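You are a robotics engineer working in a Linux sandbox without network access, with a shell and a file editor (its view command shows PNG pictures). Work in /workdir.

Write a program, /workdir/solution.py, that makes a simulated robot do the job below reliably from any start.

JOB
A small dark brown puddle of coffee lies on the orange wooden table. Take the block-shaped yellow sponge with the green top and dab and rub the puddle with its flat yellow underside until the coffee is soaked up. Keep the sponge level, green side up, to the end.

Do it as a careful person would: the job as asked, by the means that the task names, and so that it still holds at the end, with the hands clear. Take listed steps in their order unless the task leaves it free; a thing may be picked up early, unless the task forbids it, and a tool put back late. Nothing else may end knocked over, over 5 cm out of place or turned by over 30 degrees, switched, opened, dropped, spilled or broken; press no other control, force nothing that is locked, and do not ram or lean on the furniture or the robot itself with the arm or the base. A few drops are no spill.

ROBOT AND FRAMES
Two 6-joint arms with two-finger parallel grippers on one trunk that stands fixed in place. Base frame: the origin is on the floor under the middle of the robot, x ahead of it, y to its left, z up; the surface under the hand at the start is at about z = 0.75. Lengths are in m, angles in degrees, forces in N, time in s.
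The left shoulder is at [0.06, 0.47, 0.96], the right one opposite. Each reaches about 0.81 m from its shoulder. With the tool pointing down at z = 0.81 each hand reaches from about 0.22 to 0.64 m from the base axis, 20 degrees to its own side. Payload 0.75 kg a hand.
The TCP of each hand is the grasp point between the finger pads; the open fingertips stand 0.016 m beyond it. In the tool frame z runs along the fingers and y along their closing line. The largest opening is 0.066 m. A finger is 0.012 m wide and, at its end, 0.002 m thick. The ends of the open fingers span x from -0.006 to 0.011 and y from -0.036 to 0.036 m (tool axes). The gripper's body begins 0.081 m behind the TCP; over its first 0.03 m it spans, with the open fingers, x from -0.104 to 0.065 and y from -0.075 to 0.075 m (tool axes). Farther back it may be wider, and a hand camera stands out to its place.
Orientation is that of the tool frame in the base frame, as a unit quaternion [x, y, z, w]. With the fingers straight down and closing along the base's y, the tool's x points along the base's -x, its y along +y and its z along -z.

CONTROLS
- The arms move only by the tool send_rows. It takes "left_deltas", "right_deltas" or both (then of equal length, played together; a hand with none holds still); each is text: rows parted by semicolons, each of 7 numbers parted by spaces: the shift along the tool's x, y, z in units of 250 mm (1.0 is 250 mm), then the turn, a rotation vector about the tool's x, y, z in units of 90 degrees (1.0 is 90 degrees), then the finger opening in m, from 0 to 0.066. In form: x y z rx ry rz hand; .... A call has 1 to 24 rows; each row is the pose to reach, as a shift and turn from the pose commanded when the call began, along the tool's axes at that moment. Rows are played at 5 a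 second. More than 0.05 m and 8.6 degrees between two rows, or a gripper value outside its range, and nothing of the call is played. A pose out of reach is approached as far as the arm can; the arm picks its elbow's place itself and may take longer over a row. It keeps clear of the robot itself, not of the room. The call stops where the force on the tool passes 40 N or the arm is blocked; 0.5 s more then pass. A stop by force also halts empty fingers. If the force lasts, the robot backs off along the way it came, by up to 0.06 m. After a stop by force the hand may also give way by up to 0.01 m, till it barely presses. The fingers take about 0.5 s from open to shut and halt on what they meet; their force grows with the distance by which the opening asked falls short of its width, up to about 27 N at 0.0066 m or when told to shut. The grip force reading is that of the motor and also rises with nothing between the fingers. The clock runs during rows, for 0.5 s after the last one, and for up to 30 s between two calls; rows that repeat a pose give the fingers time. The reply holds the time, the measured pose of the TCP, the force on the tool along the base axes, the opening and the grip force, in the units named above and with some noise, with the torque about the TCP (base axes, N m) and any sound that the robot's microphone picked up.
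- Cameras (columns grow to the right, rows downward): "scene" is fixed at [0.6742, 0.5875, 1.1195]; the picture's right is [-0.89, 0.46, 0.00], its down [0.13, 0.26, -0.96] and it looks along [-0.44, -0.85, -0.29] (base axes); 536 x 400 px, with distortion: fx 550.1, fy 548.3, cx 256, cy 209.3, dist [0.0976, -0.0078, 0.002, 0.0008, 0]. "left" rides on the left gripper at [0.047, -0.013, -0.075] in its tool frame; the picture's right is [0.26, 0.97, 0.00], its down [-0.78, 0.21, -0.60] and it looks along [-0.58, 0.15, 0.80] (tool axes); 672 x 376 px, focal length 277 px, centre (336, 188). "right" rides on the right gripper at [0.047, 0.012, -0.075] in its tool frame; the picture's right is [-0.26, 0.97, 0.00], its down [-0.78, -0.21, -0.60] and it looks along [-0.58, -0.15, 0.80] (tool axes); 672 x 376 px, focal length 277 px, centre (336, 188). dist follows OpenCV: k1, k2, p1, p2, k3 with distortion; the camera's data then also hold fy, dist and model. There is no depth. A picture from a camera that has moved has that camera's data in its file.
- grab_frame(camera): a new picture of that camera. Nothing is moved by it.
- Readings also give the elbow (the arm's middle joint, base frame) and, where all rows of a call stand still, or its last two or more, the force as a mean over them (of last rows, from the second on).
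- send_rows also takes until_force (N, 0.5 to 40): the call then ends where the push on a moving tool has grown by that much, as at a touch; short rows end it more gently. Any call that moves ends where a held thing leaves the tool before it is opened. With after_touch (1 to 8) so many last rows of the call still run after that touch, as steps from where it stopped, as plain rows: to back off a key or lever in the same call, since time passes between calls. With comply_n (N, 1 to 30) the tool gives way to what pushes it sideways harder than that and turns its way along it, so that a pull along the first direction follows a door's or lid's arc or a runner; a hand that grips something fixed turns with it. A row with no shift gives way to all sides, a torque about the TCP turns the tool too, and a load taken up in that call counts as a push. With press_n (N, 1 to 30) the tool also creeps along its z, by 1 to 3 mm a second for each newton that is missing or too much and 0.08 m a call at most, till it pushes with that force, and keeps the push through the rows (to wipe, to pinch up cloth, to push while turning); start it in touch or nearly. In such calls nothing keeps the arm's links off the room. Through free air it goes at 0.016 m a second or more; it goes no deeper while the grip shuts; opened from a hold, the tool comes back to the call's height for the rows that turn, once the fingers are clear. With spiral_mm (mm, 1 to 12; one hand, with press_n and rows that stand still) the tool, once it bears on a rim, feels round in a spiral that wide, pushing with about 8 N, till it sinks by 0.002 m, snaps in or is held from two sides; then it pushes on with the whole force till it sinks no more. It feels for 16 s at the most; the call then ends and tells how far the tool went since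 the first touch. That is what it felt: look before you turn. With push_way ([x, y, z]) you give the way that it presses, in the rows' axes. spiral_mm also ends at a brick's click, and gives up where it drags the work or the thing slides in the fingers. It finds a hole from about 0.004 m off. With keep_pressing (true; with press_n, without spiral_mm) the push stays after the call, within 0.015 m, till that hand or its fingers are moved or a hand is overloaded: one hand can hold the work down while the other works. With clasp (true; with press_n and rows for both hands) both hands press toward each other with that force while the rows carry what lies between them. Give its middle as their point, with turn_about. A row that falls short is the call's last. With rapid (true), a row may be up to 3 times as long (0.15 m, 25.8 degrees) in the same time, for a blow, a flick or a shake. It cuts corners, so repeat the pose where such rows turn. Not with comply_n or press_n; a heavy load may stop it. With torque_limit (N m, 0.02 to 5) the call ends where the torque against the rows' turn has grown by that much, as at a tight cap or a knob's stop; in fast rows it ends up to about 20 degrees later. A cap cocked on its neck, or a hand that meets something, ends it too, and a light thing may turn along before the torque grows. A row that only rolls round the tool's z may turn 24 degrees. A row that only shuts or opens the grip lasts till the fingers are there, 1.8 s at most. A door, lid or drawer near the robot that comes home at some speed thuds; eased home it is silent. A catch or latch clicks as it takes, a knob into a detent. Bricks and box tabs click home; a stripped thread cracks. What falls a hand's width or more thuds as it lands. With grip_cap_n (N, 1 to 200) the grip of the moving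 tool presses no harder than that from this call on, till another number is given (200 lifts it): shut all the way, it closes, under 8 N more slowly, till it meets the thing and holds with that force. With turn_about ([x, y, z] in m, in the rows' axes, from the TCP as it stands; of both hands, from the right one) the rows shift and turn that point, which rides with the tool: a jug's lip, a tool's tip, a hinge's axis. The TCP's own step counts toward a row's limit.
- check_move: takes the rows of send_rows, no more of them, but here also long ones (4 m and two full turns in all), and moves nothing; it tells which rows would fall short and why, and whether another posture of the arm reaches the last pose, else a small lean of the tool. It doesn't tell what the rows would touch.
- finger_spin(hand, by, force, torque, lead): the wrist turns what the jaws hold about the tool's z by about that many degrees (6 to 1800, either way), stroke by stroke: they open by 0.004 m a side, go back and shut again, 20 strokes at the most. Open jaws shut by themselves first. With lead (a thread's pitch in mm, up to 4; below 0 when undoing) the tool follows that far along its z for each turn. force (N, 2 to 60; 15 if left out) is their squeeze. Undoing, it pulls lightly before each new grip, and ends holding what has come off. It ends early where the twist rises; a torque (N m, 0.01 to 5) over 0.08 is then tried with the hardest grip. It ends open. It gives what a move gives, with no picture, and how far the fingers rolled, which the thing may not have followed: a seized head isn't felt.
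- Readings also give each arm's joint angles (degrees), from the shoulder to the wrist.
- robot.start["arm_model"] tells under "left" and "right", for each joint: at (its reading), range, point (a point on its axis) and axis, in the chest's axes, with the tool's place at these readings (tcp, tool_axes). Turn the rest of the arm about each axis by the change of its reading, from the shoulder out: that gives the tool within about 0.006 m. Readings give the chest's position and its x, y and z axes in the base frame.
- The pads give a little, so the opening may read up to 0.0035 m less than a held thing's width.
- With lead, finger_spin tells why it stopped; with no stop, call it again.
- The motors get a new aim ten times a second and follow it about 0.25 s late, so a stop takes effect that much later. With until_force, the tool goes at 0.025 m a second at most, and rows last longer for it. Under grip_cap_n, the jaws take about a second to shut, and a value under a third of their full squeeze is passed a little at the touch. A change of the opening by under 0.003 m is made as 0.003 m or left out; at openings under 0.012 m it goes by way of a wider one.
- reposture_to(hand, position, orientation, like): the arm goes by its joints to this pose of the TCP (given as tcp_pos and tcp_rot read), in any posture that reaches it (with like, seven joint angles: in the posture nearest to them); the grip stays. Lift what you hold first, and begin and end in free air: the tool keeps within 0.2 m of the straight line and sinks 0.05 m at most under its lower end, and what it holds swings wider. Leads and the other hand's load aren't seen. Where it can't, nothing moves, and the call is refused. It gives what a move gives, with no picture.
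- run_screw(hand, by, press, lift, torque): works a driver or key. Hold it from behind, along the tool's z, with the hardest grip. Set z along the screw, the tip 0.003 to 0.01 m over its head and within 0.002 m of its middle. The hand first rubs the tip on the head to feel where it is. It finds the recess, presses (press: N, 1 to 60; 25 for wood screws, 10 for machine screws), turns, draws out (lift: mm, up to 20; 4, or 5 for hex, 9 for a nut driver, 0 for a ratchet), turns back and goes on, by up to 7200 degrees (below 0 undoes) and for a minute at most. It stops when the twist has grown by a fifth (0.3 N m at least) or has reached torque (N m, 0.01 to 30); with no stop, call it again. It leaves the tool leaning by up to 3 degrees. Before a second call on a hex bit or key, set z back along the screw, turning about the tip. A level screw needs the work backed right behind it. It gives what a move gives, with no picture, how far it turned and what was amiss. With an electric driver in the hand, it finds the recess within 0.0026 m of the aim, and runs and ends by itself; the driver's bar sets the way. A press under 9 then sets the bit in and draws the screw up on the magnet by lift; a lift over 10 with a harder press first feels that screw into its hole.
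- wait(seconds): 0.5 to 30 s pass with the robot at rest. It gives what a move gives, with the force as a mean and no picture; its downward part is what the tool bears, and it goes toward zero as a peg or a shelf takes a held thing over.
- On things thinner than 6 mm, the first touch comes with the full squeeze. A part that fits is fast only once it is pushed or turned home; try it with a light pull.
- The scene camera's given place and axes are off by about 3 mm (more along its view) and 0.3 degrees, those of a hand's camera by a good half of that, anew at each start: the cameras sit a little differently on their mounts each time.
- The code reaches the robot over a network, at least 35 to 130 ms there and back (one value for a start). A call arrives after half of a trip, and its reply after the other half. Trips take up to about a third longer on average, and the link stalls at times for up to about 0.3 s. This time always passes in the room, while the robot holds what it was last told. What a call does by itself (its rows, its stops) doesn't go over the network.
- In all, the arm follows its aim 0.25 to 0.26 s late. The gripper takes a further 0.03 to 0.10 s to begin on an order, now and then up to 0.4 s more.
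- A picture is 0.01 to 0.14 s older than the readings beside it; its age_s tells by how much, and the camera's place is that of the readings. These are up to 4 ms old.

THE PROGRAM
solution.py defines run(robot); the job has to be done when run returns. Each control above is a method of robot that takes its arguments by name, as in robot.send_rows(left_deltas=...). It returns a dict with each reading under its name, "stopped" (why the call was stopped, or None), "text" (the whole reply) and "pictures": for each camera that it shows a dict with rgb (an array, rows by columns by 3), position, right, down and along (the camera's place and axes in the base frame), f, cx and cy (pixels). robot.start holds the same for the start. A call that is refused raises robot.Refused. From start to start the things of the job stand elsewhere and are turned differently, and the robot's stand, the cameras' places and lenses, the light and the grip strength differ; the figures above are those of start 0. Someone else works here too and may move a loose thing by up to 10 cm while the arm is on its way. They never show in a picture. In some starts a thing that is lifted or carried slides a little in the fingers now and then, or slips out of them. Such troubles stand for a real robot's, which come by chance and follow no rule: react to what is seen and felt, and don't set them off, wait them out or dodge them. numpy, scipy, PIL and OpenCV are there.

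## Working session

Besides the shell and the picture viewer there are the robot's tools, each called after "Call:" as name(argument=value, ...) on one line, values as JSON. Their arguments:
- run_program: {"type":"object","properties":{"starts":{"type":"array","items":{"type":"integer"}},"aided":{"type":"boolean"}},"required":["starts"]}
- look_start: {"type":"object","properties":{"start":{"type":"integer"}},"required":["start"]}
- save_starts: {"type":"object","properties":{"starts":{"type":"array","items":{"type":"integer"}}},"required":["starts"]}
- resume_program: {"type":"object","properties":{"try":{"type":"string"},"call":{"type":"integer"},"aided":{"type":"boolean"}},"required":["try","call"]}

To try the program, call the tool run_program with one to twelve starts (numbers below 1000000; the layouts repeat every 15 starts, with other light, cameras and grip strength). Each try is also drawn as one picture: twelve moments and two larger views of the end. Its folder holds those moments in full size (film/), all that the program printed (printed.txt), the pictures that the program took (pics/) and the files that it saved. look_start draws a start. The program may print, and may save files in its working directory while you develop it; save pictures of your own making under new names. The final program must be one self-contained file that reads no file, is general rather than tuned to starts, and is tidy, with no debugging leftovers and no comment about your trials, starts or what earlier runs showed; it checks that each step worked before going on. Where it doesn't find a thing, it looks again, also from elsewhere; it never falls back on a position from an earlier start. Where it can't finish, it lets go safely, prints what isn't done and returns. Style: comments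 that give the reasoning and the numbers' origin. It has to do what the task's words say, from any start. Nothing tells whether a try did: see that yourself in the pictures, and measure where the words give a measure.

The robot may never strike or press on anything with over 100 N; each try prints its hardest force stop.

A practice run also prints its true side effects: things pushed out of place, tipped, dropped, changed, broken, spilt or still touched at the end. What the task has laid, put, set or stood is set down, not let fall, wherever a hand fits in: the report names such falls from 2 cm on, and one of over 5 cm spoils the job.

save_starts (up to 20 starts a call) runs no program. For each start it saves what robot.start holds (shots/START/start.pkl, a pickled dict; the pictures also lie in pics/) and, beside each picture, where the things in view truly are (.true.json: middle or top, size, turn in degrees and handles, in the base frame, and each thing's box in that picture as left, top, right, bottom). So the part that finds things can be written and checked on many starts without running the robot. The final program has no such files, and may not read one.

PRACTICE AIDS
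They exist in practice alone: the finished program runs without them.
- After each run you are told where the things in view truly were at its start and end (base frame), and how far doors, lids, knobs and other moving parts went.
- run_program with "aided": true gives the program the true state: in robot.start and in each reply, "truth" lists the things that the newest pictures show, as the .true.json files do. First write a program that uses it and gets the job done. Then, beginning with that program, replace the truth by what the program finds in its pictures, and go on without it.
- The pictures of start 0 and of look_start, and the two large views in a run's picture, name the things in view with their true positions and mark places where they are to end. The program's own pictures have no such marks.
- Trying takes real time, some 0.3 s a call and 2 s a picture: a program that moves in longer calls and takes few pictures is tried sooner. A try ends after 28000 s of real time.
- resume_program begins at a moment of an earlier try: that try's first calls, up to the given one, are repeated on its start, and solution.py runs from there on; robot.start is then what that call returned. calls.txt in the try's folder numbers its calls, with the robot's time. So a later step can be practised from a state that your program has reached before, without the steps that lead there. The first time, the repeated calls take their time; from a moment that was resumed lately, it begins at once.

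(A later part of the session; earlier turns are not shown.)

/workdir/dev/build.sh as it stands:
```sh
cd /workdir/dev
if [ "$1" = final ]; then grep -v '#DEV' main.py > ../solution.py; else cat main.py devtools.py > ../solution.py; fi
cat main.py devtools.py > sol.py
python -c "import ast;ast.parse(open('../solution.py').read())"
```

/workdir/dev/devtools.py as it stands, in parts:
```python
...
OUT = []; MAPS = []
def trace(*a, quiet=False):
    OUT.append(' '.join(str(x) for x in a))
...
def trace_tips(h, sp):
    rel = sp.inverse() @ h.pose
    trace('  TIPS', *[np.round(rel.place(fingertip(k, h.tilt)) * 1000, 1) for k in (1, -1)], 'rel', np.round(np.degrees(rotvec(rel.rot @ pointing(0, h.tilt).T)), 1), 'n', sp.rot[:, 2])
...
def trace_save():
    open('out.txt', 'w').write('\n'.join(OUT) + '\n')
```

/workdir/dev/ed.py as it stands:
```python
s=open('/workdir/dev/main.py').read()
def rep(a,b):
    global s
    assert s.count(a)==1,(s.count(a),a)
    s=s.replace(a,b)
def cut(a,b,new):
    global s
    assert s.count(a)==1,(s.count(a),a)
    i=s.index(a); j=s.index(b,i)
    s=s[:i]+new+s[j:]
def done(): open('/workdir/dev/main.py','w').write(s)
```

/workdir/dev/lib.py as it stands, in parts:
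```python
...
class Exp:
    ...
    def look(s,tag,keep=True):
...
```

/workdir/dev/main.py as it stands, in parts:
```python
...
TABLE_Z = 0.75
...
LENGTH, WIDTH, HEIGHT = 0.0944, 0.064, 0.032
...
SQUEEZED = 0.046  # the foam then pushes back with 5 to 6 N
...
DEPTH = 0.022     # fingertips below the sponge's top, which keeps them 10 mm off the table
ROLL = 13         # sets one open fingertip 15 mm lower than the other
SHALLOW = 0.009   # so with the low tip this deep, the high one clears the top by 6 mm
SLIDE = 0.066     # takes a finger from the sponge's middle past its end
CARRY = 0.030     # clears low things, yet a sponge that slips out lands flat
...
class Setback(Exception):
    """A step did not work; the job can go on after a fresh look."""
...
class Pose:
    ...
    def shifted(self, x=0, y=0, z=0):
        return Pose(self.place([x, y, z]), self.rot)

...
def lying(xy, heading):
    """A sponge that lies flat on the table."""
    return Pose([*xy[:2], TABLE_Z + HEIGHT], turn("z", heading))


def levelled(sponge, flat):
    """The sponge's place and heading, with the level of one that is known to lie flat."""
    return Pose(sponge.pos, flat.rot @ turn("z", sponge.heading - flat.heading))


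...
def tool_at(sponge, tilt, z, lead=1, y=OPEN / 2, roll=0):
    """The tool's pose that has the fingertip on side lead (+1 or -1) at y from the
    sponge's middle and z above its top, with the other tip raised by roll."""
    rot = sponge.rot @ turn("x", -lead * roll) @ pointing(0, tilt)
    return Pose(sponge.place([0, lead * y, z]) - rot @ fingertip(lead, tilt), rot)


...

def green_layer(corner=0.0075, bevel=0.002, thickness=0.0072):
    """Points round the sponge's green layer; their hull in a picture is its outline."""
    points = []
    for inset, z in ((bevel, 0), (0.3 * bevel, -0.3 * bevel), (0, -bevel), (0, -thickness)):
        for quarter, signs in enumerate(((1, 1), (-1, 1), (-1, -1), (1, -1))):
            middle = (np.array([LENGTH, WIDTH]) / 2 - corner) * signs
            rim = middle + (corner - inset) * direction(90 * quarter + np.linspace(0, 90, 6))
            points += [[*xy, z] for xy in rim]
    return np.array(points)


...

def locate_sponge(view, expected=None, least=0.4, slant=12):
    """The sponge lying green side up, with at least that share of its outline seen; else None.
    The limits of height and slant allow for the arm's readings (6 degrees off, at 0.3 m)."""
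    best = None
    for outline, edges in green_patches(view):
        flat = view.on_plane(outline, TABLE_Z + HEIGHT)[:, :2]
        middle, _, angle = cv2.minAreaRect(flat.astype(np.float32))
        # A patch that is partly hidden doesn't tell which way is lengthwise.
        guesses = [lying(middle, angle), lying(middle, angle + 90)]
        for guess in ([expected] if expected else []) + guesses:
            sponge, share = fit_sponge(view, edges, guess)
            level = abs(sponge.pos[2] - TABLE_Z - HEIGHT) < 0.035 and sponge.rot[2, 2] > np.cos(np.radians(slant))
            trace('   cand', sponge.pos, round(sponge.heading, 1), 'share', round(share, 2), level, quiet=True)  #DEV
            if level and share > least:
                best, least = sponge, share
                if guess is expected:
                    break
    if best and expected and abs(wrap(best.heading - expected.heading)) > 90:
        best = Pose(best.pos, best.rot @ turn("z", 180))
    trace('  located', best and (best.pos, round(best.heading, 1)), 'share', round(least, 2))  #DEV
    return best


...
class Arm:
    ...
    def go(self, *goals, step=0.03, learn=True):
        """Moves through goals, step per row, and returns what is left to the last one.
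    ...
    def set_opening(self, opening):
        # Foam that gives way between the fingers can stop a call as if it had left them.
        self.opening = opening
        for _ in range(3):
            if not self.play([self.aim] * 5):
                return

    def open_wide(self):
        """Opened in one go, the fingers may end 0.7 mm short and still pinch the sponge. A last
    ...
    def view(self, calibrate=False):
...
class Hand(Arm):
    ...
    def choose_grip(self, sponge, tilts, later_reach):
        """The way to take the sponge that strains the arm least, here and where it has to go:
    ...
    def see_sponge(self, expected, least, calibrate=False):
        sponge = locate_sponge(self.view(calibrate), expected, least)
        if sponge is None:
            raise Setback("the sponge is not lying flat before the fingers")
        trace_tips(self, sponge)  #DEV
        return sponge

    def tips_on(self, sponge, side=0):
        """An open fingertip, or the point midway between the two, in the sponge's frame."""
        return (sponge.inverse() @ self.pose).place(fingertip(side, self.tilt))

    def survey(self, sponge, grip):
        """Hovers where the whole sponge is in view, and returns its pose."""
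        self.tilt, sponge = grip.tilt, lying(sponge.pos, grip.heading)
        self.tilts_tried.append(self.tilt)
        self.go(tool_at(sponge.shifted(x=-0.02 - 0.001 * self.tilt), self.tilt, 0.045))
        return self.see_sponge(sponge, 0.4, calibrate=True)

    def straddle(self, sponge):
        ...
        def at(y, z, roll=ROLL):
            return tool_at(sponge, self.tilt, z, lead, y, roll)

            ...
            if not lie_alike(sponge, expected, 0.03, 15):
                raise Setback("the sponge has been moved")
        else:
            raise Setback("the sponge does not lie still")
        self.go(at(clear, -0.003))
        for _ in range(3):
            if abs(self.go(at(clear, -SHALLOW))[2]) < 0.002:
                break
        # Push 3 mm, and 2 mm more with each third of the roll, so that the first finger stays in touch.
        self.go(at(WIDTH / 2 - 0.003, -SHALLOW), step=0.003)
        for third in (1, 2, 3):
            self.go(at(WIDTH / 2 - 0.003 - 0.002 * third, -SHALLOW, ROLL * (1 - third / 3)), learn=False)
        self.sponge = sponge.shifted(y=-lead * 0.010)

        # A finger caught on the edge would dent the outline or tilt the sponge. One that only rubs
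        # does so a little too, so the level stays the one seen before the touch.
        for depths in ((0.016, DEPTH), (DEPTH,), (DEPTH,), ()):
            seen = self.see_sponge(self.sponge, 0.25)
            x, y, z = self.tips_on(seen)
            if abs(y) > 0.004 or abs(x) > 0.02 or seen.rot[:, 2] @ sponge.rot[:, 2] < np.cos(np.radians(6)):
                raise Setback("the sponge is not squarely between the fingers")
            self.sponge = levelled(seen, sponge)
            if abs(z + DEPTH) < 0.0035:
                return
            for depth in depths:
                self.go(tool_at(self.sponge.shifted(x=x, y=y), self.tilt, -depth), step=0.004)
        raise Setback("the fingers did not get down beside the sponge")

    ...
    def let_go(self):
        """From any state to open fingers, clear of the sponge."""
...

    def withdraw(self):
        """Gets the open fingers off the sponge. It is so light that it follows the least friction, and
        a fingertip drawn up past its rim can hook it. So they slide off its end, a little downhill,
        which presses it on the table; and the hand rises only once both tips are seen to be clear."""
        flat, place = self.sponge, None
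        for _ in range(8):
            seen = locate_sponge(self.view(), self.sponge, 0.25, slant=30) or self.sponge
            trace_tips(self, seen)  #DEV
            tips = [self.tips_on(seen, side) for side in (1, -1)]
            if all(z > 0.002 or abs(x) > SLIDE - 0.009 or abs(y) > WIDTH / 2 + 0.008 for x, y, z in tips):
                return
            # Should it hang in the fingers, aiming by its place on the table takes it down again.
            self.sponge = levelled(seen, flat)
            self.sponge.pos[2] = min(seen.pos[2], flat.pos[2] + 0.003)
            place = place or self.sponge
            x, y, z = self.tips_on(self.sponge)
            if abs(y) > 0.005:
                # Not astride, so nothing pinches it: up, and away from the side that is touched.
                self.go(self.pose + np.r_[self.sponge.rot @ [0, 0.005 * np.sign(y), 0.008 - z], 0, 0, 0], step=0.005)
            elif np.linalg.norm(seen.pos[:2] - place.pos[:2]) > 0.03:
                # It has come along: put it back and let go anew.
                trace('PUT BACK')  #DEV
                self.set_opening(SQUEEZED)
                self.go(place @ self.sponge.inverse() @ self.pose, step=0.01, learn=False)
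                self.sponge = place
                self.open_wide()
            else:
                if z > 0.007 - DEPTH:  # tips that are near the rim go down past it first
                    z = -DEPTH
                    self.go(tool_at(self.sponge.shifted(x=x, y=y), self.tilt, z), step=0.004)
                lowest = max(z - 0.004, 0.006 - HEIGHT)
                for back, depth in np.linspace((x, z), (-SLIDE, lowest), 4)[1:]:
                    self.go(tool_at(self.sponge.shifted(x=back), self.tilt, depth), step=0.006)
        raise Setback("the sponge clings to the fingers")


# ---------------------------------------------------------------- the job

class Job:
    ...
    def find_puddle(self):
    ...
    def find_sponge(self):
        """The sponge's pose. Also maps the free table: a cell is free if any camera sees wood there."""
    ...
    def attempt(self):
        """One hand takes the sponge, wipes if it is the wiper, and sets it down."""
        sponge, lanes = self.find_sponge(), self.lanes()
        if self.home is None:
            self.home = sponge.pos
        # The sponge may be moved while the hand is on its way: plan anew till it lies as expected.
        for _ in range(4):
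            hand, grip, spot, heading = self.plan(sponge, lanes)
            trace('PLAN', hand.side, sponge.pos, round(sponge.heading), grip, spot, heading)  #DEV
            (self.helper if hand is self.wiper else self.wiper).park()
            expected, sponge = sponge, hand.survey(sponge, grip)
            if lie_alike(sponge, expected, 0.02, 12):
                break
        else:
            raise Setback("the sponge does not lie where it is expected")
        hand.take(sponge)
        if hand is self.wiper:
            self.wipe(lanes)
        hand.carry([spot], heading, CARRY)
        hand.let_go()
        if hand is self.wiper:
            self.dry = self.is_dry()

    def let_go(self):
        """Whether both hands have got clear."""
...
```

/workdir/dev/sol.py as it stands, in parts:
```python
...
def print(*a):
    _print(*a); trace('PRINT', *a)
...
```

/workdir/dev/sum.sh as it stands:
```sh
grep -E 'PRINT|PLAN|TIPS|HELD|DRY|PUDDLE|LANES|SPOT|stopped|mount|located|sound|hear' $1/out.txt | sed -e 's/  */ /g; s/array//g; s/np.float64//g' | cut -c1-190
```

View /workdir/dev/t.png

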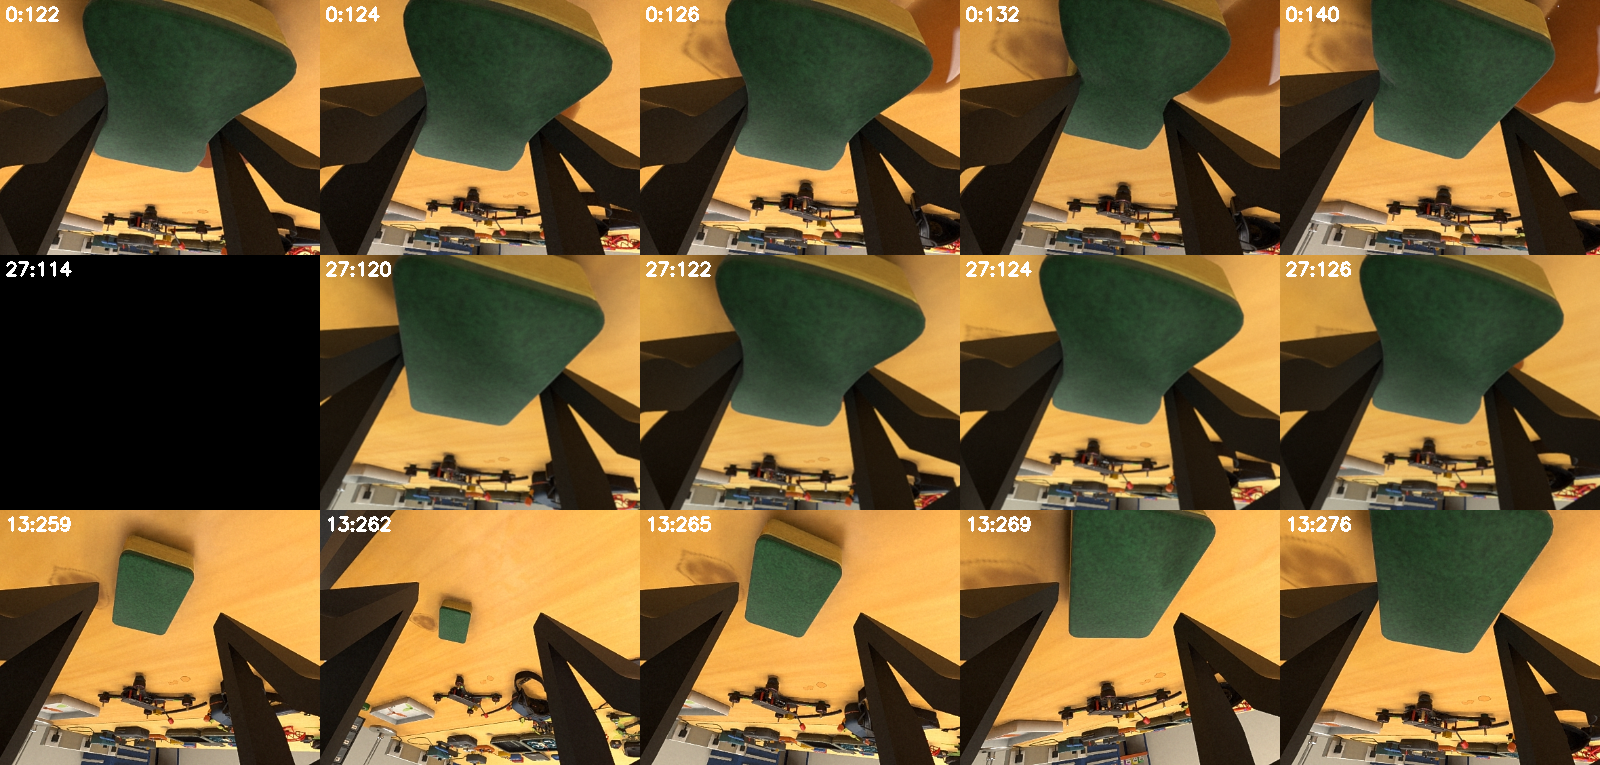

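```bash
cd /workdir/dev; grep -v "miss\|fit\|cand" ../runs/021_start13/out.txt | tac | awk '/mount/{exit} {print}' | tac | tail -n +25 | head -8 | sed 's/np.float64//; s/array//; s/q=\[[^]]*\]//' | cut -c1-130; python - <<'E'
import cv2,numpy as np
R='/workdir/runs/021_start'
rows=[(0,(140,146,149)),(27,(141,145,148)),(13,(280,285,287))]
import os
out=[]
for s,ns in rows:
    r=[]
    for n in ns:
        f=f'{R}{s}/pics/{n:03d}_left.png'
        im=cv2.imread(f)
        im=(255*(im[:,100:572]/255.)**0.7).astype(np.uint8)
        im=cv2.resize(im,(400,319)); cv2.putText(im,f'{s}:{n}',(5,20),0,0.6,(255,255,255),2); r.append(im)
    out.append(np.hstack(r))
cv2.imwrite('t.png',np.vstack(out))
E
```

```text
  located (([0.368, 0.116, 0.795]), (-51.3)) share 0.52
  TIPS [  0.6  27.7 -42.7] [  0.6 -36.2 -26.1] rel [-14.6  -8.1   1. ] n [-0.141 -0.314  0.939]
L t=289.7 p=[0.37  0.126 0.813] F=[-2.3, 1.3, -10.9] w=0.0659 g=0.3   
  located None share 0.25
  TIPS [-5.7 42.4  8.4] [ -3.3 -23.6   8.3] rel [0.1 0.  2.1] n [-0.041 -0.045  0.998]
L t=291.5 p=[0.37  0.126 0.86 ] F=[-1.2, 0.9, -11.2] w=0.0659 g=0.4   
L t=293.4 p=[0.289 0.277 1.004] F=[11.3, -10.2, 2.1] w=0.0659 g=0.1   
  located None share 0.4
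```

View /workdir/dev/t.png

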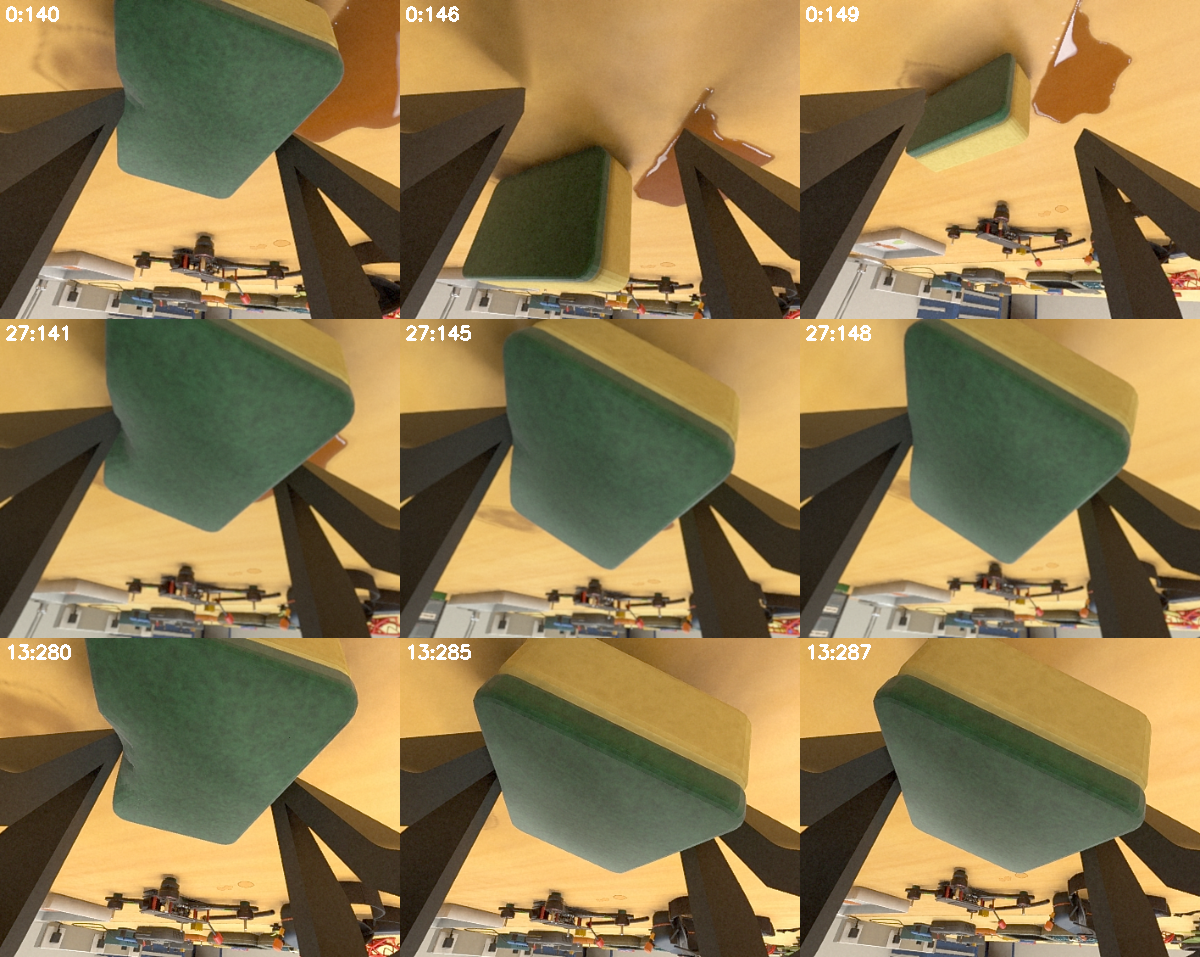

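```bash
cd /workdir/dev; cat > st.py <<'E'
"""Statistics of the straddles: first look (shallow), grip force on the way down, second look."""
import re,glob,sys,numpy as np
np.set_printoptions(precision=1,suppress=True,linewidth=200)
rows=[];names=[]
tip=lambda l:[np.array(p.split(']')[0].split(),float) for p in l.split('[')[1:4]]
for d in sorted(sum((glob.glob('/workdir/runs/'+p) for p in sys.argv[1:]),[])):
    L=open(d+'/out.txt').read().split('\n')
    idx=[i for i,l in enumerate(L) if 'TIPS' in l]
    for a,b in zip(idx,idx[1:]):
        p,m,rel=tip(L[a])
        if abs(rel[0])<9 or min(p[2],m[2])<-3 or max(p[2],m[2])>30: continue
        lead=1 if p[2]<m[2] else -1
        seg=[l for l in L[a:b] if ' F=[' in l]
        if len(seg)<6 or any('PRINT' in l or 'mount' in l for l in L[a:b]): continue
        t1=tip(L[b]); 
        if max(t1[0][2],t1[1][2])>3: continue
        c=[i for i in idx if i>b][:1]
        if not c: continue
        g=[float(l.split(' g=')[1].split()[0]) for l in L[b:c[0]] if ' g=' in l][:2]
        t2=tip(L[c[0]]); sh=[float(l.split('share')[1]) for l in L[b:c[0]] if 'located' in l][0]
        k=0 if lead==1 else 1
        rows.append([t1[k][2],t1[1-k][2],lead*(t1[0][1]+t1[1][1])/2,t1[2][2],*(g+[0,0])[:2],t2[k][2],t2[k][2]-t2[1-k][2],lead*(t2[0][1]+t2[1][1])/2,sh*10]); names.append(d[-11:]+seg[0][0])
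R=np.array(rows); print(len(R))
for n,c in zip('lead_z second_z y yaw g16 g22 deep_z lead-second y2 share10'.split(),R.T): print(n.ljust(12),np.percentile(c,[0,2,10,25,50,75,90,98,100]))
for n,r in zip(names,R):
    if r[4]>0.25 or r[5]>0.25 or abs(r[7])>2.5: print(n,r)
E
python st.py '01[245789]_*' '02*'; grep -n -B3 -A4 "0.0578" ../runs/012_start8/out.txt | cut -c1-170
```

```text
175
lead_z       [-14.9 -13.5 -11.1 -10.   -8.7  -7.   -5.5  -4.1  -3.3]
second_z     [-14.9 -13.  -11.1  -9.9  -8.   -6.4  -4.7  -2.7  -2. ]
y            [-1.8 -1.7 -1.3 -1.2 -0.9 -0.7 -0.5 -0.1  0.4]
yaw          [-4.8 -3.5 -1.9 -1.   0.3  1.7  3.2  4.2  4.7]
g16          [0.  0.  0.  0.  0.  0.1 0.2 0.6 0.7]
g22          [0.  0.  0.  0.  0.1 0.1 0.2 0.6 1. ]
deep_z       [-25.  -24.1 -23.3 -22.6 -21.7 -20.6 -19.  -17.  -16.5]
lead-second  [-1.3 -1.1 -0.8 -0.4  0.   0.4  0.6  1.4  5.6]
y2           [-1.8 -1.7 -1.1 -0.7 -0.3  0.1  0.5  0.9  1. ]
share10      [2.5 4.5 5.  5.7 6.5 7.4 8.  8.5 8.7]
/012_start6R [-10.   -4.9  -0.4   0.6   0.1   0.  -17.7   4.5   0.7   6.7]
/014_start2R [ -9.   -6.7  -0.9   2.7   0.2   0.7 -22.2  -0.9   0.4   5.9]
/014_start5R [ -7.9  -7.7  -1.7   3.8   0.3   0.  -22.    0.5  -0.4   4.9]
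/014_start6R [-10.6  -7.4  -0.8   2.8   0.7   0.1 -21.8  -0.8   0.1   6. ]
/014_start9R [-10.1  -9.7  -0.6  -0.5   0.3   0.2 -22.2  -1.   -0.4   6.1]
/014_start9R [-11.  -11.1  -1.   -1.7   0.6   0.6 -22.6  -0.1   0.    6.9]
019_start17L [ -4.9  -4.9   0.3   1.2   0.6   0.2 -19.6   0.5  -0.8   6.8]
019_start17L [ -5.2  -4.6  -1.6   0.3   0.4   0.4 -17.2   0.3  -0.6   6. ]
019_start17L [ -4.5  -4.   -1.4   0.7   0.1   0.  -20.3   5.6  -1.5   4.9]
019_start19L [ -7.   -6.9  -0.7  -0.3   0.1   0.6 -18.4   0.9  -1.2   6.9]
019_start19L [ -7.1  -6.6  -0.7   1.2   0.6   0.1 -16.6   0.5  -0.6   7.1]
019_start24L [ -5.   -2.6  -1.4   0.6   0.6   0.3 -22.1  -0.5  -1.7   4.8]
019_start24L [ -5.5  -2.   -1.7   1.1   0.4   0.  -16.9  -0.4  -1.8   4.8]
019_start33L [ -5.6  -4.7  -1.2  -0.    0.3   0.  -21.   -0.2  -0.8   4.9]
/020_start0R [ -7.4  -7.2  -0.8  -1.8   0.2   0.7 -22.7  -0.3  -0.3   6.8]
020_start13L [ -9.1  -9.9  -1.2  -4.8   0.3   0.3 -21.7   0.6  -0.9   5. ]
021_start13L [ -4.9  -5.   -1.1  -2.5   0.5   1.  -18.6   4.7  -1.7   2.5]
61-R t=29.1 p=[ 0.328 -0.145  0.809] F=[-0.1, -1.5, -9.1] w=0.0465 g=5.6 q=[51, 28, 0, 102, 0, 52, 35]  
62-    miss [ 0.1 -0.4 -1.9] [0.082 0.244 0.112]
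63-  HELD 53744 [118.3 314.1]
64:R t=32.7 p=[ 0.344 -0.043  0.803] F=[-10.3, -15.1, 3.0] w=0.0578 g=2.1 q=[56, 43, 0, 74, 0, 64, -62]  
65-    miss [-0.32   1.515  4.221] [ 0.445 -0.315 -0.031]
66-PRINT Looking again: the sponge slipped out of the fingers
67-R t=35.4 p=[ 0.344 -0.043  0.802] F=[1.3, 0.4, -0.4] w=0.0655 g=0.0 q=[56, 43, 0, 74, 0, 64, -62]  
68-   fit 264 miss 0.25 fitting 1.0 perim 820
```

```bash
cd /workdir/dev; python - <<'E'
import re,glob,numpy as np
A=[];N=[]
for d in sorted(glob.glob('/workdir/runs/01[45789]_*')):
    L=open(d+'/out.txt').read().split('\n'); state=0
    for i,l in enumerate(L):
        m=re.search(r' w=([\d.]+) g=',l)
        if m and float(m.group(1))<0.055: state=1
        if l.startswith('PLAN') or 'mount' in l: state=0
        if 'TIPS' in l and state==1:
            a,b=[np.array(p.split(']')[0].split(),float) for p in l.split('[')[1:3]]
            A.append([abs(a[2]-b[2]),float(L[i-1].split('share')[1]),'None' in L[i-1]]); state=2
A=np.array(A); np.set_printoptions(precision=2,suppress=True)
print(len(A),np.percentile(A[:,0],[50,90,98,100]),np.percentile(A[:,1],[0,2,10,50]),A[:,2].sum())
E
python - <<'E'
import sys; sys.path.insert(0,'/workdir/dev')
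from ed import *; import ed
rep('''ROLL = 13         # sets one open fingertip 15 mm lower than the other
SHALLOW = 0.009   # so with the low tip this deep, the high one clears the top by 6 mm
''','''GROOVE = 0.0072   # depth of the groove under the green layer, in which a fingertip can catch
SHALLOW = 0.011   # past that groove
ROLL = 14         # sets one open fingertip 16 mm lower than the other, which so clears the top by 5 mm
''')
rep('def green_layer(corner=0.0075, bevel=0.002, thickness=0.0072):','def green_layer(corner=0.0075, bevel=0.002):')
rep('(0, -bevel), (0, -thickness)):','(0, -bevel), (0, -GROOVE)):')
rep('''def locate_sponge(view, expected=None, least=0.4, slant=12):
    """The sponge lying green side up, with at least that share of its outline seen; else None.
    The limits of height and slant allow for the arm's readings (6 degrees off, at 0.3 m)."""
''','''def locate_sponge(view, expected=None, least=0.4, rise=0.035, slant=12):
    """The sponge lying green side up, with at least that share of its outline seen; else None.
    The limits of rise and slant allow for the arm's readings (6 degrees off, at 0.3 m)."""
''')
rep('abs(sponge.pos[2] - TABLE_Z - HEIGHT) < 0.035 and','abs(sponge.pos[2] - TABLE_Z - HEIGHT) < rise and')
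rep('''        # Push 3 mm, and 2 mm more with each third of the roll, so that the first finger stays in touch.
        self.go(at(WIDTH / 2 - 0.003, -SHALLOW), step=0.003)
        for third in (1, 2, 3):
            self.go(at(WIDTH / 2 - 0.003 - 0.002 * third, -SHALLOW, ROLL * (1 - third / 3)), learn=False)
''','''        # Push 3 mm, and 2 mm more with each third of the roll, so that the first finger stays in touch.
        # It also sinks, since the readings drift by a few mm in the roll and it must stay under the groove.
        self.go(at(WIDTH / 2 - 0.003, -SHALLOW), step=0.003)
        for third, sink in ((1, 0), (2, 0.002), (3, 0.004)):
            self.go(at(WIDTH / 2 - 0.003 - 0.002 * third, -SHALLOW - sink, ROLL * (1 - third / 3)), learn=False)
''')
rep('''        for depths in ((0.016, DEPTH), (DEPTH,), (DEPTH,), ()):
''','''        for _ in range(4):
''')
rep('''            for depth in depths:
                self.go(tool_at(self.sponge.shifted(x=x, y=y), self.tilt, -depth), step=0.004)
''','''            for depth in ((z - DEPTH) / 2, -DEPTH):
                self.go(tool_at(self.sponge.shifted(x=x, y=y), self.tilt, depth), step=0.004)
''')
cut('''    def withdraw(self):''','''# ---------------------------------------------------------------- the job''','''    def withdraw(self):
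        """Gets the open fingers off the sponge. It is so light that it follows the least friction, and
        a fingertip drawn up past the groove can hook it. So they slide off its end, a little downhill,
        which presses it on the table; and the hand rises only once both tips are seen to be clear."""
        flat, place = self.sponge, None
        for _ in range(10):
            seen = locate_sponge(self.view(), self.sponge, 0.25, rise=0.08, slant=40)
            trace_tips(self, seen or self.sponge)  #DEV
            tips = np.array([self.tips_on(seen or self.sponge, side) for side in (1, -1)])
            if all(z > 0.002 or abs(x) > SLIDE - 0.009 or abs(y) > WIDTH / 2 + 0.008 for x, y, z in tips):
                return
            self.sponge = levelled(seen or self.sponge, flat)
            place = place or Pose([*self.sponge.pos[:2], min(self.sponge.pos[2], flat.pos[2] + 0.003)], self.sponge.rot)
            moved = self.sponge.pos - place.pos
            x, y, z = tips.mean(0)
            astride = abs(y) < 0.007 and np.abs(tips[:, 0]).max() < LENGTH / 2 + 0.01
            if astride and (np.linalg.norm(moved) > 0.03 or moved[2] > 0.012):
                # It has come along: put it back, with the tips 4 mm off the table at least, and let go anew.
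                trace('PUT BACK')  #DEV
                self.set_opening(SQUEEZED)
                self.go(tool_at(place.shifted(x=x), self.tilt, max(z - 0.002, 0.004 - HEIGHT)), step=0.01, learn=False)
                self.sponge = place
                self.open_wide()
            elif astride and seen and np.ptp(tips[:, 2]) < 0.004 and z < -GROOVE - 0.002:
                # It lies square between tips that are under the groove.
                start = min(z, 0.004 - DEPTH)
                way = np.linspace((x, start), (-SLIDE, max(start - 0.004, 0.006 - HEIGHT)), 4)
                for back, depth in way if start < z else way[1:]:
                    self.go(tool_at(self.sponge.shifted(x=back), self.tilt, depth), step=0.006)
            else:
                # A finger may be pressing on its edge, which dents or rolls it. Sliding would then tip it.
                trace('UP')  #DEV
                self.go(self.pose + np.r_[0, 0, 0.008, 0, 0, 0], step=0.004, learn=False)
        raise Setback("the sponge clings to the fingers")


''')
ed.done()
E
cat > e13.py <<'E'

def run(robot):
    """Catches made on purpose, to try the way out."""
    job = Job(robot)
    rng = np.random.default_rng(int(robot.start['left_tcp_pos'][0] * 1e4))
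    try:
        job.find_puddle()
        job.attempt()
        hand = job.wiper
        sponge = None
        for k in range(10):
            try:
                sponge = sponge or job.find_sponge()
                sponge = hand.survey(sponge, hand.choose_grip(sponge, (20, 25), lambda t: 0))
                off, depth = rng.choice([-1, 1]) * rng.uniform(0.0015, 0.005), rng.uniform(0.012, 0.02)
                for z in (0.02, 0.01, 0.004):
                    hand.go(tool_at(sponge.shifted(y=off), hand.tilt, z))
                sponge = hand.see_sponge(sponge, 0.25)
                hand.go(tool_at(sponge.shifted(y=off), hand.tilt, 0.002))
                hand.sponge = sponge
                hand.go(tool_at(sponge.shifted(y=off), hand.tilt, -depth), step=0.004, learn=False)
                n0 = len(OUT)
                ok = job.let_go()
                T = [l for l in OUT[n0:] if 'TIPS' in l]
                slant = [round(np.degrees(np.arccos(min(1, np.array(l.split(' n [')[1].strip(']').split(), float) @ sponge.rot[:, 2])))) for l in T]
                acts = ''.join('P' if 'PUT' in l else 'U' if l == 'UP' else '?' if 'located None' in l else '.' if 'TIPS' in l else '' for l in OUT[n0:])
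                end = locate_sponge(hand.view(), None, 0.3)
                trace('CYCLE', round(off * 1000, 1), round(depth * 1000), ok, acts, 'slant', slant, 'drag', end and np.round((end.pos - sponge.pos)[:2] * 1000), T[0].split('rel')[0])
                sponge = end and lying(end.pos, end.heading)
            except Setback as why:
                print('Setback', why)
                job.let_go(); sponge = None
    except Impasse as why:
        print(why)
    finally:
        trace_save()
E
cat main.py devtools.py e13.py > ../solution.py; python -c "import ast;ast.parse(open('../solution.py').read())"
```

```text
123 [0.5  1.2  1.81 2.8 ] [0.45 0.47 0.5  0.63] 0.0
```

Call:
run_program(starts=[27,30,35])

```text
start 27: the program ran to its end; ended at 144 s after 128 calls; force stops 0; side effects: sponge tipped; picture: runs/022_start27/film.png
truly, at the start (base frame, m): sponge middle [0.32, -0.197, 0.766]; cleaning dish middle [0.39, -0.38, 0.763], turned 180.0 degrees; pliers middle [0.422, -0.53, 0.758], turned -100.0 degrees; toothbrush middle [0.33, -0.53, 0.758], turned -85.0 degrees; front right bare motor middle [0.662, -0.134, 0.771], turned to -0.0 degrees (shut 0.0, open 360.0); front left bare motor middle [0.713, -0.292, 0.771], turned to 0.0 degrees (shut 0.0, open 360.0); bare quadcopter middle [0.765, -0.188, 0.78], turned -162.0 degrees; third head strap link middle [0.72, 0.06, 0.762], turned to -0.0 degrees (shut -60.0, open 60.0)
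truly, at the end (base frame, m): sponge middle [0.34, -0.035, 0.783]; cleaning dish middle [0.39, -0.38, 0.763], turned 180.0 degrees; toothbrush middle [0.33, -0.53, 0.758], turned -85.0 degrees; pliers middle [0.422, -0.53, 0.758], turned -100.0 degrees
truly, parts that move: front right bare motor turns from 0 (shut) to 360 (open) degrees: -0 at the start, -0 to -0 on the way, -0 at the end; front left bare motor turns from 0 (shut) to 360 (open) degrees: 0 at the start, 0 to 0 on the way, 0 at the end; third head strap link turns from -60 (shut) to 60 (open) degrees: -0 at the start, -0 to -0 on the way, -0 at the end; fourth head strap link turns from -60 (shut) to 60 (open) degrees: -0 at the start, -0 to -0 on the way, -0 at the end; second head strap link turns from -60 (shut) to 60 (open) degrees: -0 at the start, -0 to -0 on the way, -0 at the end; first head strap link turns from -60 (shut) to 60 (open) degrees: -0 at the start, -0 to -0 on the way, -0 at the end; fifth head strap link turns from -60 (shut) to 60 (open) degrees: -0 at the start, -0 to -0 on the way, -0 at the end; sixth head strap link turns from -60 (shut) to 60 (open) degrees: -0 at the start, -0 to -0 on the way, -0 at the end
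the sponge was not found lying green side up

start 30: the program ran to its end; ended at 170 s after 163 calls; force stops 0; side effects: sponge tipped; picture: runs/022_start30/film.png
truly, at the start (base frame, m): sponge middle [0.526, -0.132, 0.766]; cleaning dish middle [0.39, -0.33, 0.763], turned -180.0 degrees; pliers middle [0.422, -0.48, 0.758], turned -100.0 degrees; front right bare motor middle [0.662, -0.084, 0.771], turned to -0.0 degrees (shut 0.0, open 360.0); toothbrush middle [0.33, -0.48, 0.758], turned -85.0 degrees; front left bare motor middle [0.713, -0.242, 0.771], turned to 0.0 degrees (shut 0.0, open 360.0); bare quadcopter middle [0.766, -0.138, 0.78], turned -162.0 degrees
truly, at the end (base frame, m): sponge middle [0.353, -0.046, 0.783]; cleaning dish middle [0.39, -0.33, 0.763], turned -180.0 degrees; toothbrush middle [0.33, -0.48, 0.758], turned -85.0 degrees; pliers middle [0.422, -0.48, 0.758], turned -100.0 degrees
truly, parts that move: front right bare motor turns from 0 (shut) to 360 (open) degrees: -0 at the start, -0 to -0 on the way, -0 at the end; front left bare motor turns from 0 (shut) to 360 (open) degrees: 0 at the start, 0 to 0 on the way, 0 at the end; third head strap link turns from -60 (shut) to 60 (open) degrees: -0 at the start, -0 to -0 on the way, -0 at the end; second head strap link turns from -60 (shut) to 60 (open) degrees: -0 at the start, -0 to -0 on the way, -0 at the end; fourth head strap link turns from -60 (shut) to 60 (open) degrees: -0 at the start, -0 to -0 on the way, -0 at the end; first head strap link turns from -60 (shut) to 60 (open) degrees: -0 at the start, -0 to -0 on the way, -0 at the end; fifth head strap link turns from -60 (shut) to 60 (open) degrees: -0 at the start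, -0 to -0 on the way, -0 at the end; sixth head strap link turns from -60 (shut) to 60 (open) degrees: -0 at the start, -0 to -0 on the way, -0 at the end
the sponge was not found lying green side up

start 35: the program ran to its end; ended at 179 s after 176 calls; force stops 0; side effects: sponge tipped; picture: runs/022_start35/film.png
truly, at the start (base frame, m): sponge middle [0.323, -0.173, 0.766]; cleaning dish middle [0.39, -0.38, 0.763], turned 180.0 degrees; pliers middle [0.422, -0.53, 0.758], turned -100.0 degrees; toothbrush middle [0.33, -0.53, 0.758], turned -85.0 degrees; front left bare motor middle [0.713, -0.292, 0.771], turned to 0.0 degrees (shut 0.0, open 360.0); bare quadcopter middle [0.765, -0.188, 0.78], turned -162.0 degrees; third head strap link middle [0.72, 0.06, 0.762], turned to -0.0 degrees (shut -60.0, open 60.0)
truly, at the end (base frame, m): sponge middle [0.342, -0.057, 0.783]; cleaning dish middle [0.39, -0.38, 0.763], turned 180.0 degrees; toothbrush middle [0.33, -0.53, 0.758], turned -85.0 degrees
truly, parts that move: front left bare motor turns from 0 (shut) to 360 (open) degrees: 0 at the start, 0 to 0 on the way, 0 at the end; third head strap link turns from -60 (shut) to 60 (open) degrees: -0 at the start, -0 to -0 on the way, -0 at the end; fourth head strap link turns from -60 (shut) to 60 (open) degrees: -0 at the start, -0 to -0 on the way, -0 at the end; second head strap link turns from -60 (shut) to 60 (open) degrees: -0 at the start, -0 to -0 on the way, -0 at the end; fifth head strap link turns from -60 (shut) to 60 (open) degrees: -0 at the start, -0 to -0 on the way, -0 at the end; first head strap link turns from -60 (shut) to 60 (open) degrees: -0 at the start, -0 to -0 on the way, -0 at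 the end; front right bare motor turns from 0 (shut) to 360 (open) degrees: -0 at the start, -0 to -0 on the way, -0 at the end; sixth head strap link turns from -60 (shut) to 60 (open) degrees: -0 at the start, -0 to -0 on the way, -0 at the end
the sponge was not found lying green side up
```

```bash
cd /workdir/dev; sh build.sh; grep -h CYCLE ../runs/022_*/out.txt | cut -c1-170; for s in 27 30 35; do echo == $s; grep -v "miss\|fit\|cand" ../runs/022_start$s/out.txt | tac | awk '/mount/{exit} {print}' | tac | awk '/CYCLE/{exit} {print}' | tail -n +8 | grep -v "located (" | sed 's/np.float64//; s/array//; s/q=\[[^]]*\]//; s/F=\[[^]]*\]//; s/ n \[.*//' | cut -c1-100 | head -24; done
```

```text
CYCLE 5.0 18 True .U.U.U. slant [4, 3, 0, 0] drag [3. 3.]   TIPS [  1.3  38.4 -18.6] [  1.3 -27.5 -14.4] 
CYCLE 2.1 17 True .U.U.U. slant [4, 3, 0, 0] drag [2. 2.]   TIPS [  0.3  35.9 -17.8] [  0.9 -29.9 -12.2] 
CYCLE -3.6 13 True .?. slant [3, 0] drag None   TIPS [ 2.  29.6 -8.8] [  2.5 -36.3 -12.5] 
CYCLE -4.2 14 True ?.U.U. slant [0, 3, 0] drag [2. 1.]   TIPS [  1.8  30.1 -11.2] [  1.8 -35.9 -11.1] 
CYCLE -1.6 15 True .U.U. slant [4, 1, 0] drag [1. 0.]   TIPS [  1.2  30.3 -10.1] [  1.3 -35.5 -14.9] 
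CYCLE 5.0 19 True .U.U.U.U. slant [5, 5, 2, 10, 0] drag [-8. -8.]   TIPS [  2.6  37.7 -17.9] [  0.2 -28.  -12.5] 
CYCLE -3.2 18 True .U.U.U. slant [6, 3, 0, 0] drag [1. 1.]   TIPS [  2.1  29.6 -12.9] [  1.7 -35.9 -20.5] 
CYCLE -4.5 14 True .?. slant [1, 0] drag None   TIPS [  0.7  29.1 -10.1] [  2.1 -36.8 -12. ] 
CYCLE 3.8 18 True .U.U.U. slant [5, 5, 0, 0] drag [1. 1.]   TIPS [  1.1  36.1 -18.2] [  0.7 -29.7 -13.1] 
CYCLE -1.8 15 True .U.U. slant [4, 2, 0] drag [1. 2.]   TIPS [  1.3  30.5 -10.8] [  0.9 -35.3 -15.9] 
CYCLE -4.5 16 True .U.U.U. slant [6, 3, 0, 0] drag [1. 2.]   TIPS [  1.2  29.  -12.2] [  0.6 -36.7 -18.6] 
CYCLE 4.1 14 True .U.U. slant [4, 5, 0] drag [-0. -1.]   TIPS [  0.2  37.1 -14.7] [  1.1 -28.8 -10.4] 
CYCLE -2.3 19 True .U.U.U.U. slant [13, 6, 0, 0, 0] drag [ 1. -0.]   TIPS [  0.2  31.6 -14.8] [  1.3 -32.4 -30.7] 
CYCLE 3.9 18 True .?. slant [3, 0] drag None   TIPS [  2.   37.4 -15.4] [  1.5 -28.6 -12.8] 
== 27
L t=96.8 p=[ 0.334 -0.049  0.803]  w=0.0661 g=0.1   
L t=99.4 p=[ 0.335 -0.051  0.792]  w=0.0661 g=0.0   
  TIPS [ 2.  29.6 -8.8] [  2.5 -36.3 -12.5] rel [ 3.2 -0.7  0.4]
L t=100.9 p=[ 0.341 -0.051  0.788]  w=0.0661 g=0.0   
L t=102.7 p=[ 0.329 -0.028  0.782]  w=0.0661 g=0.1   
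L t=104.3 p=[ 0.32  -0.008  0.783]  w=0.0661 g=0.0   
L t=106.0 p=[0.31  0.011 0.783]  w=0.0661 g=0.0   
  located None share 0.25
  TIPS [-64.9  31.9 -20.6] [-64.8 -34.1 -20.5] rel [-0.1 -0.6  0. ]
L t=108.2 p=[0.309 0.012 0.86 ]  w=0.0661 g=0.2   
  located None share 0.3
== 30
L t=124.0 p=[ 0.336 -0.055  0.805]  w=0.0659 g=0.1   
L t=125.6 p=[ 0.337 -0.058  0.791]  w=0.0659 g=0.0   
  TIPS [  0.7  29.1 -10.1] [  2.1 -36.8 -12. ] rel [ 1.7 -1.5  1.1]
L t=127.0 p=[ 0.344 -0.057  0.788]  w=0.0659 g=0.1   
L t=128.8 p=[ 0.325 -0.036  0.78 ]  w=0.0659 g=0.0   
L t=130.4 p=[ 0.314 -0.019  0.781]  w=0.0659 g=0.0   
L t=132.0 p=[ 0.302 -0.001  0.781]  w=0.0659 g=0.0   
  located None share 0.25
  TIPS [-65.8  33.4 -20.6] [-65.9 -32.6 -20.2] rel [-0.3 -0.2 -0.1]
L t=134.3 p=[ 0.301 -0.003  0.861]  w=0.0659 g=0.1   
  located None share 0.3
== 35
L t=134.2 p=[ 0.349 -0.055  0.806]  w=0.066 g=0.1   
L t=136.3 p=[ 0.348 -0.055  0.79 ]  w=0.066 g=0.1   
  TIPS [  2.   37.4 -15.4] [  1.5 -28.6 -12.8] rel [-2.3 -0.2 -0.4]
L t=137.6 p=[ 0.345 -0.059  0.789]  w=0.066 g=0.0   
L t=139.4 p=[ 0.332 -0.037  0.78 ]  w=0.066 g=0.1   
L t=140.9 p=[ 0.319 -0.021  0.784]  w=0.066 g=0.1   
L t=142.5 p=[ 0.307 -0.002  0.782]  w=0.066 g=0.1   
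  located None share 0.25
  TIPS [-65.3  33.2 -21. ] [-65.3 -32.8 -21.1] rel [ 0.1 -0.1  0. ]
L t=144.7 p=[ 0.308 -0.003  0.861]  w=0.066 g=0.0   
  located None share 0.3
```

```bash
cd /workdir/dev; cat > st2.py <<'E'
import re,glob,sys,numpy as np
np.set_printoptions(precision=1,suppress=True,linewidth=200)
tip=lambda l:[np.array(p.split(']')[0].split(),float) for p in l.split('[')[1:5]]
rows=[];names=[]
for d in sorted(sum((glob.glob('/workdir/runs/'+p) for p in sys.argv[1:]),[])):
    L=open(d+'/out.txt').read().split('\n'); ref=None; k=0
    for i,l in enumerate(L):
        m=re.search(r' w=([\d.]+) g=',l)
        if (m and float(m.group(1))<0.055) or 'mount' in l or 'PRINT' in l: ref=None
        if 'TIPS' in l:
            p,q,rel,n=tip(l)
            if abs(rel[0])>9 and -3<min(p[2],q[2]) and max(p[2],q[2])<30: ref=n;k=0; continue
            if ref is not None and 'located (' in L[i-1]:
                h=np.radians(float(re.search(r'float64\((.*?)\)',L[i-1]).group(1)))
                roll=np.degrees((n-ref)@[-np.sin(h),np.cos(h),0])
                rows.append([k,abs(p[1]+q[1])/2,abs(roll),abs(p[2]-q[2]),max(p[2],q[2])]); names.append(d[-11:]); k+=1
R=np.array(rows)
for k in (0,1):
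    S=R[(R[:,0]>0)==k]; print('look',k,len(S))
    for n,c in zip('y roll dz top'.split(),S.T[1:]): print('  ',n.ljust(5),np.percentile(c,[0,10,50,90,98,100]))
for n,r in zip(names,R):
    if r[1]>1.9 or r[2]>3 or r[3]>3: print(n,r)
E
python st2.py '01[45789]_*' '02*'
```

```text
Traceback (most recent call last):
  File "/workdir/dev/st2.py", line 11, in <module>
    p,q,rel,n=tip(l)
    ^^^^^^^^^
ValueError: not enough values to unpack (expected 4, got 3)
```

```bash
cd /workdir/dev; sed -i "s/if 'TIPS' in l:/if l.startswith('  TIPS'):/" st2.py; python st2.py '01[45789]_*' '02*'
```

```text
look 0 156
   y     [ 0.   0.5  0.9  1.4  1.7 12.5]
   roll  [0.  0.1 0.4 1.5 4.8 9.5]
   dz    [0.  0.1 0.5 1.8 4.5 6.5]
   top   [-16.1 -11.   -7.8  -4.7  -2.7  15.2]
look 1 154
   y     [0.  0.1 0.5 1.1 1.6 1.8]
   roll  [0.  0.1 0.4 0.7 0.9 5. ]
   dz    [0.  0.1 0.4 0.9 1.3 5.6]
   top   [-25.  -23.  -21.4 -18.5 -16.6 -16.5]
/014_start6 [ 0.   0.8  2.6  3.2 -7.4]
018_start35 [ 0.   0.3  5.6  6.5 -8.3]
019_start17 [  1.    1.5   5.    5.6 -20.3]
019_start24 [ 0.   1.7  3.   3.5 -2. ]
019_start33 [ 0.   1.8  3.8  4.6 -2.8]
/020_start6 [ 0.   0.2  5.   5.6 -9.3]
021_start27 [ 0.   0.   4.9  5.8 -7.4]
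022_start30 [ 0.  12.5  9.5  0.1 15.2]
```

```bash
cd /workdir/dev; for s in 30 27 35; do echo == $s; grep "TIPS\|PRINT\|PLAN\|HELD" ../runs/022_start$s/out.txt | head -6 | cut -c1-120; done; grep "TIPS\|PRINT\|PLAN\|CYCLE\|UP" ../runs/022_start30/out.txt | grep -B8 -A3 " 15.2\]" | cut -c1-110
```

```text
== 30
PLAN right [ 0.529 -0.123  0.782] 68 Grip(heading=np.float64(67.69610322468715), tilt=28, reach=np.float64(0.49940934723
  TIPS [-38.7  31.6  43.1] [-39.6 -34.3  42.2] rel [ 0.8 -2.2 -0.8] n [0.014 0.043 0.999]
  TIPS [-4.3 39.   1. ] [ -4.1 -25.1  16.9] rel [-13.9   1.1   0. ] n [0.004 0.029 1.   ]
  TIPS [  0.4  31.3 -14.7] [ -0.2 -34.7 -13.8] rel [-0.8 -0.6 -0.5] n [0.017 0.036 0.999]
  TIPS [ -1.   31.9 -22.8] [ -0.8 -34.1 -22.2] rel [-0.5 -0.4  0.2] n [0.015 0.035 0.999]
  HELD 42566 0.93
== 27
PLAN right [ 0.323 -0.191  0.782] 125 Grip(heading=np.float64(124.79661769565536), tilt=0, reach=np.float64(0.3855687904
  TIPS [-19.2  24.8  39.7] [-16.8 -41.1  40.2] rel [-0.5 -0.3  2.1] n [0.001 0.019 1.   ]
  TIPS [ 3.9 38.   4.3] [  4.4 -25.9  20.6] rel [-14.2   1.6   0.2] n [ 0.021 -0.006  1.   ]
  TIPS [ -1.6  32.  -14.7] [ -3.8 -33.9 -14.9] rel [ 0.1 -1.4 -2. ] n [0.006 0.004 1.   ]
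  TIPS [ -3.8  33.4 -22.6] [ -3.5 -32.6 -22.5] rel [-0.1 -1.1  0.3] n [0.009 0.004 1.   ]
  HELD 55763 0.97
== 35
PLAN right [ 0.327 -0.175  0.782] 35 Grip(heading=np.float64(34.67015305889896), tilt=0, reach=np.float64(0.399791177707
  TIPS [-19.1  19.9  40.4] [-17.4 -46.1  41.2] rel [-0.7  1.4  1.5] n [-0.016 -0.011  1.   ]
  TIPS [ 1.3 28.1 20.8] [  1.6 -35.8   4.2] rel [14.5  0.1  0.3] n [-0.022 -0.002  1.   ]
  TIPS [ -0.8  33.7 -17. ] [ -0.2 -32.3 -16.1] rel [-0.8  0.3  0.5] n [-0.024 -0.016  1.   ]
  TIPS [ -1.5  32.9 -22.5] [ -1.1 -33.1 -21.9] rel [-0.5  0.4  0.3] n [-0.027 -0.017  1.   ]
  HELD 53304 0.97
  TIPS [  2.6  37.7 -17.9] [  0.2 -28.  -12.5] rel [-4.8 -3.7 -2. ] n [-0.066 -0.08   0.995]
UP
  TIPS [ 4.3 37.  -9.5] [  0.8 -28.6  -3.8] rel [-5.  -2.1 -3. ] n [-0.08  -0.057  0.995]
UP
  TIPS [ 5.9 35.9  2.3] [ -0.1 -29.8  -0.3] rel [ 2.3 -0.4 -5.2] n [0.017 0.025 1.   ]
UP
  TIPS [ 7.8 34.  10.9] [  0.1 -30.7  -0.2] rel [ 9.7  0.2 -6.7] n [0.123 0.099 0.988]
UP
  TIPS [10.9 45.1 15.2] [  0.3 -20.1  15.1] rel [-0.  -0.3 -9.3] n [-0.017  0.009  1.   ]
CYCLE 5.0 19 True .U.U.U.U. slant [5, 5, 2, 10, 0] drag [-8. -8.]   TIPS [  2.6  37.7 -17.9] [  0.2 -28.  -12.
  TIPS [-39.7  34.7  42.4] [-39.8 -31.3  42.5] rel [-0.1  0.3 -0.1] n [-0.007 -0.     1.   ]
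  TIPS [-2.6 29.8  2.2] [ -2.5 -36.2   2.4] rel [-0.2  0.5  0.1] n [-0.012 -0.001  1.   ]
```

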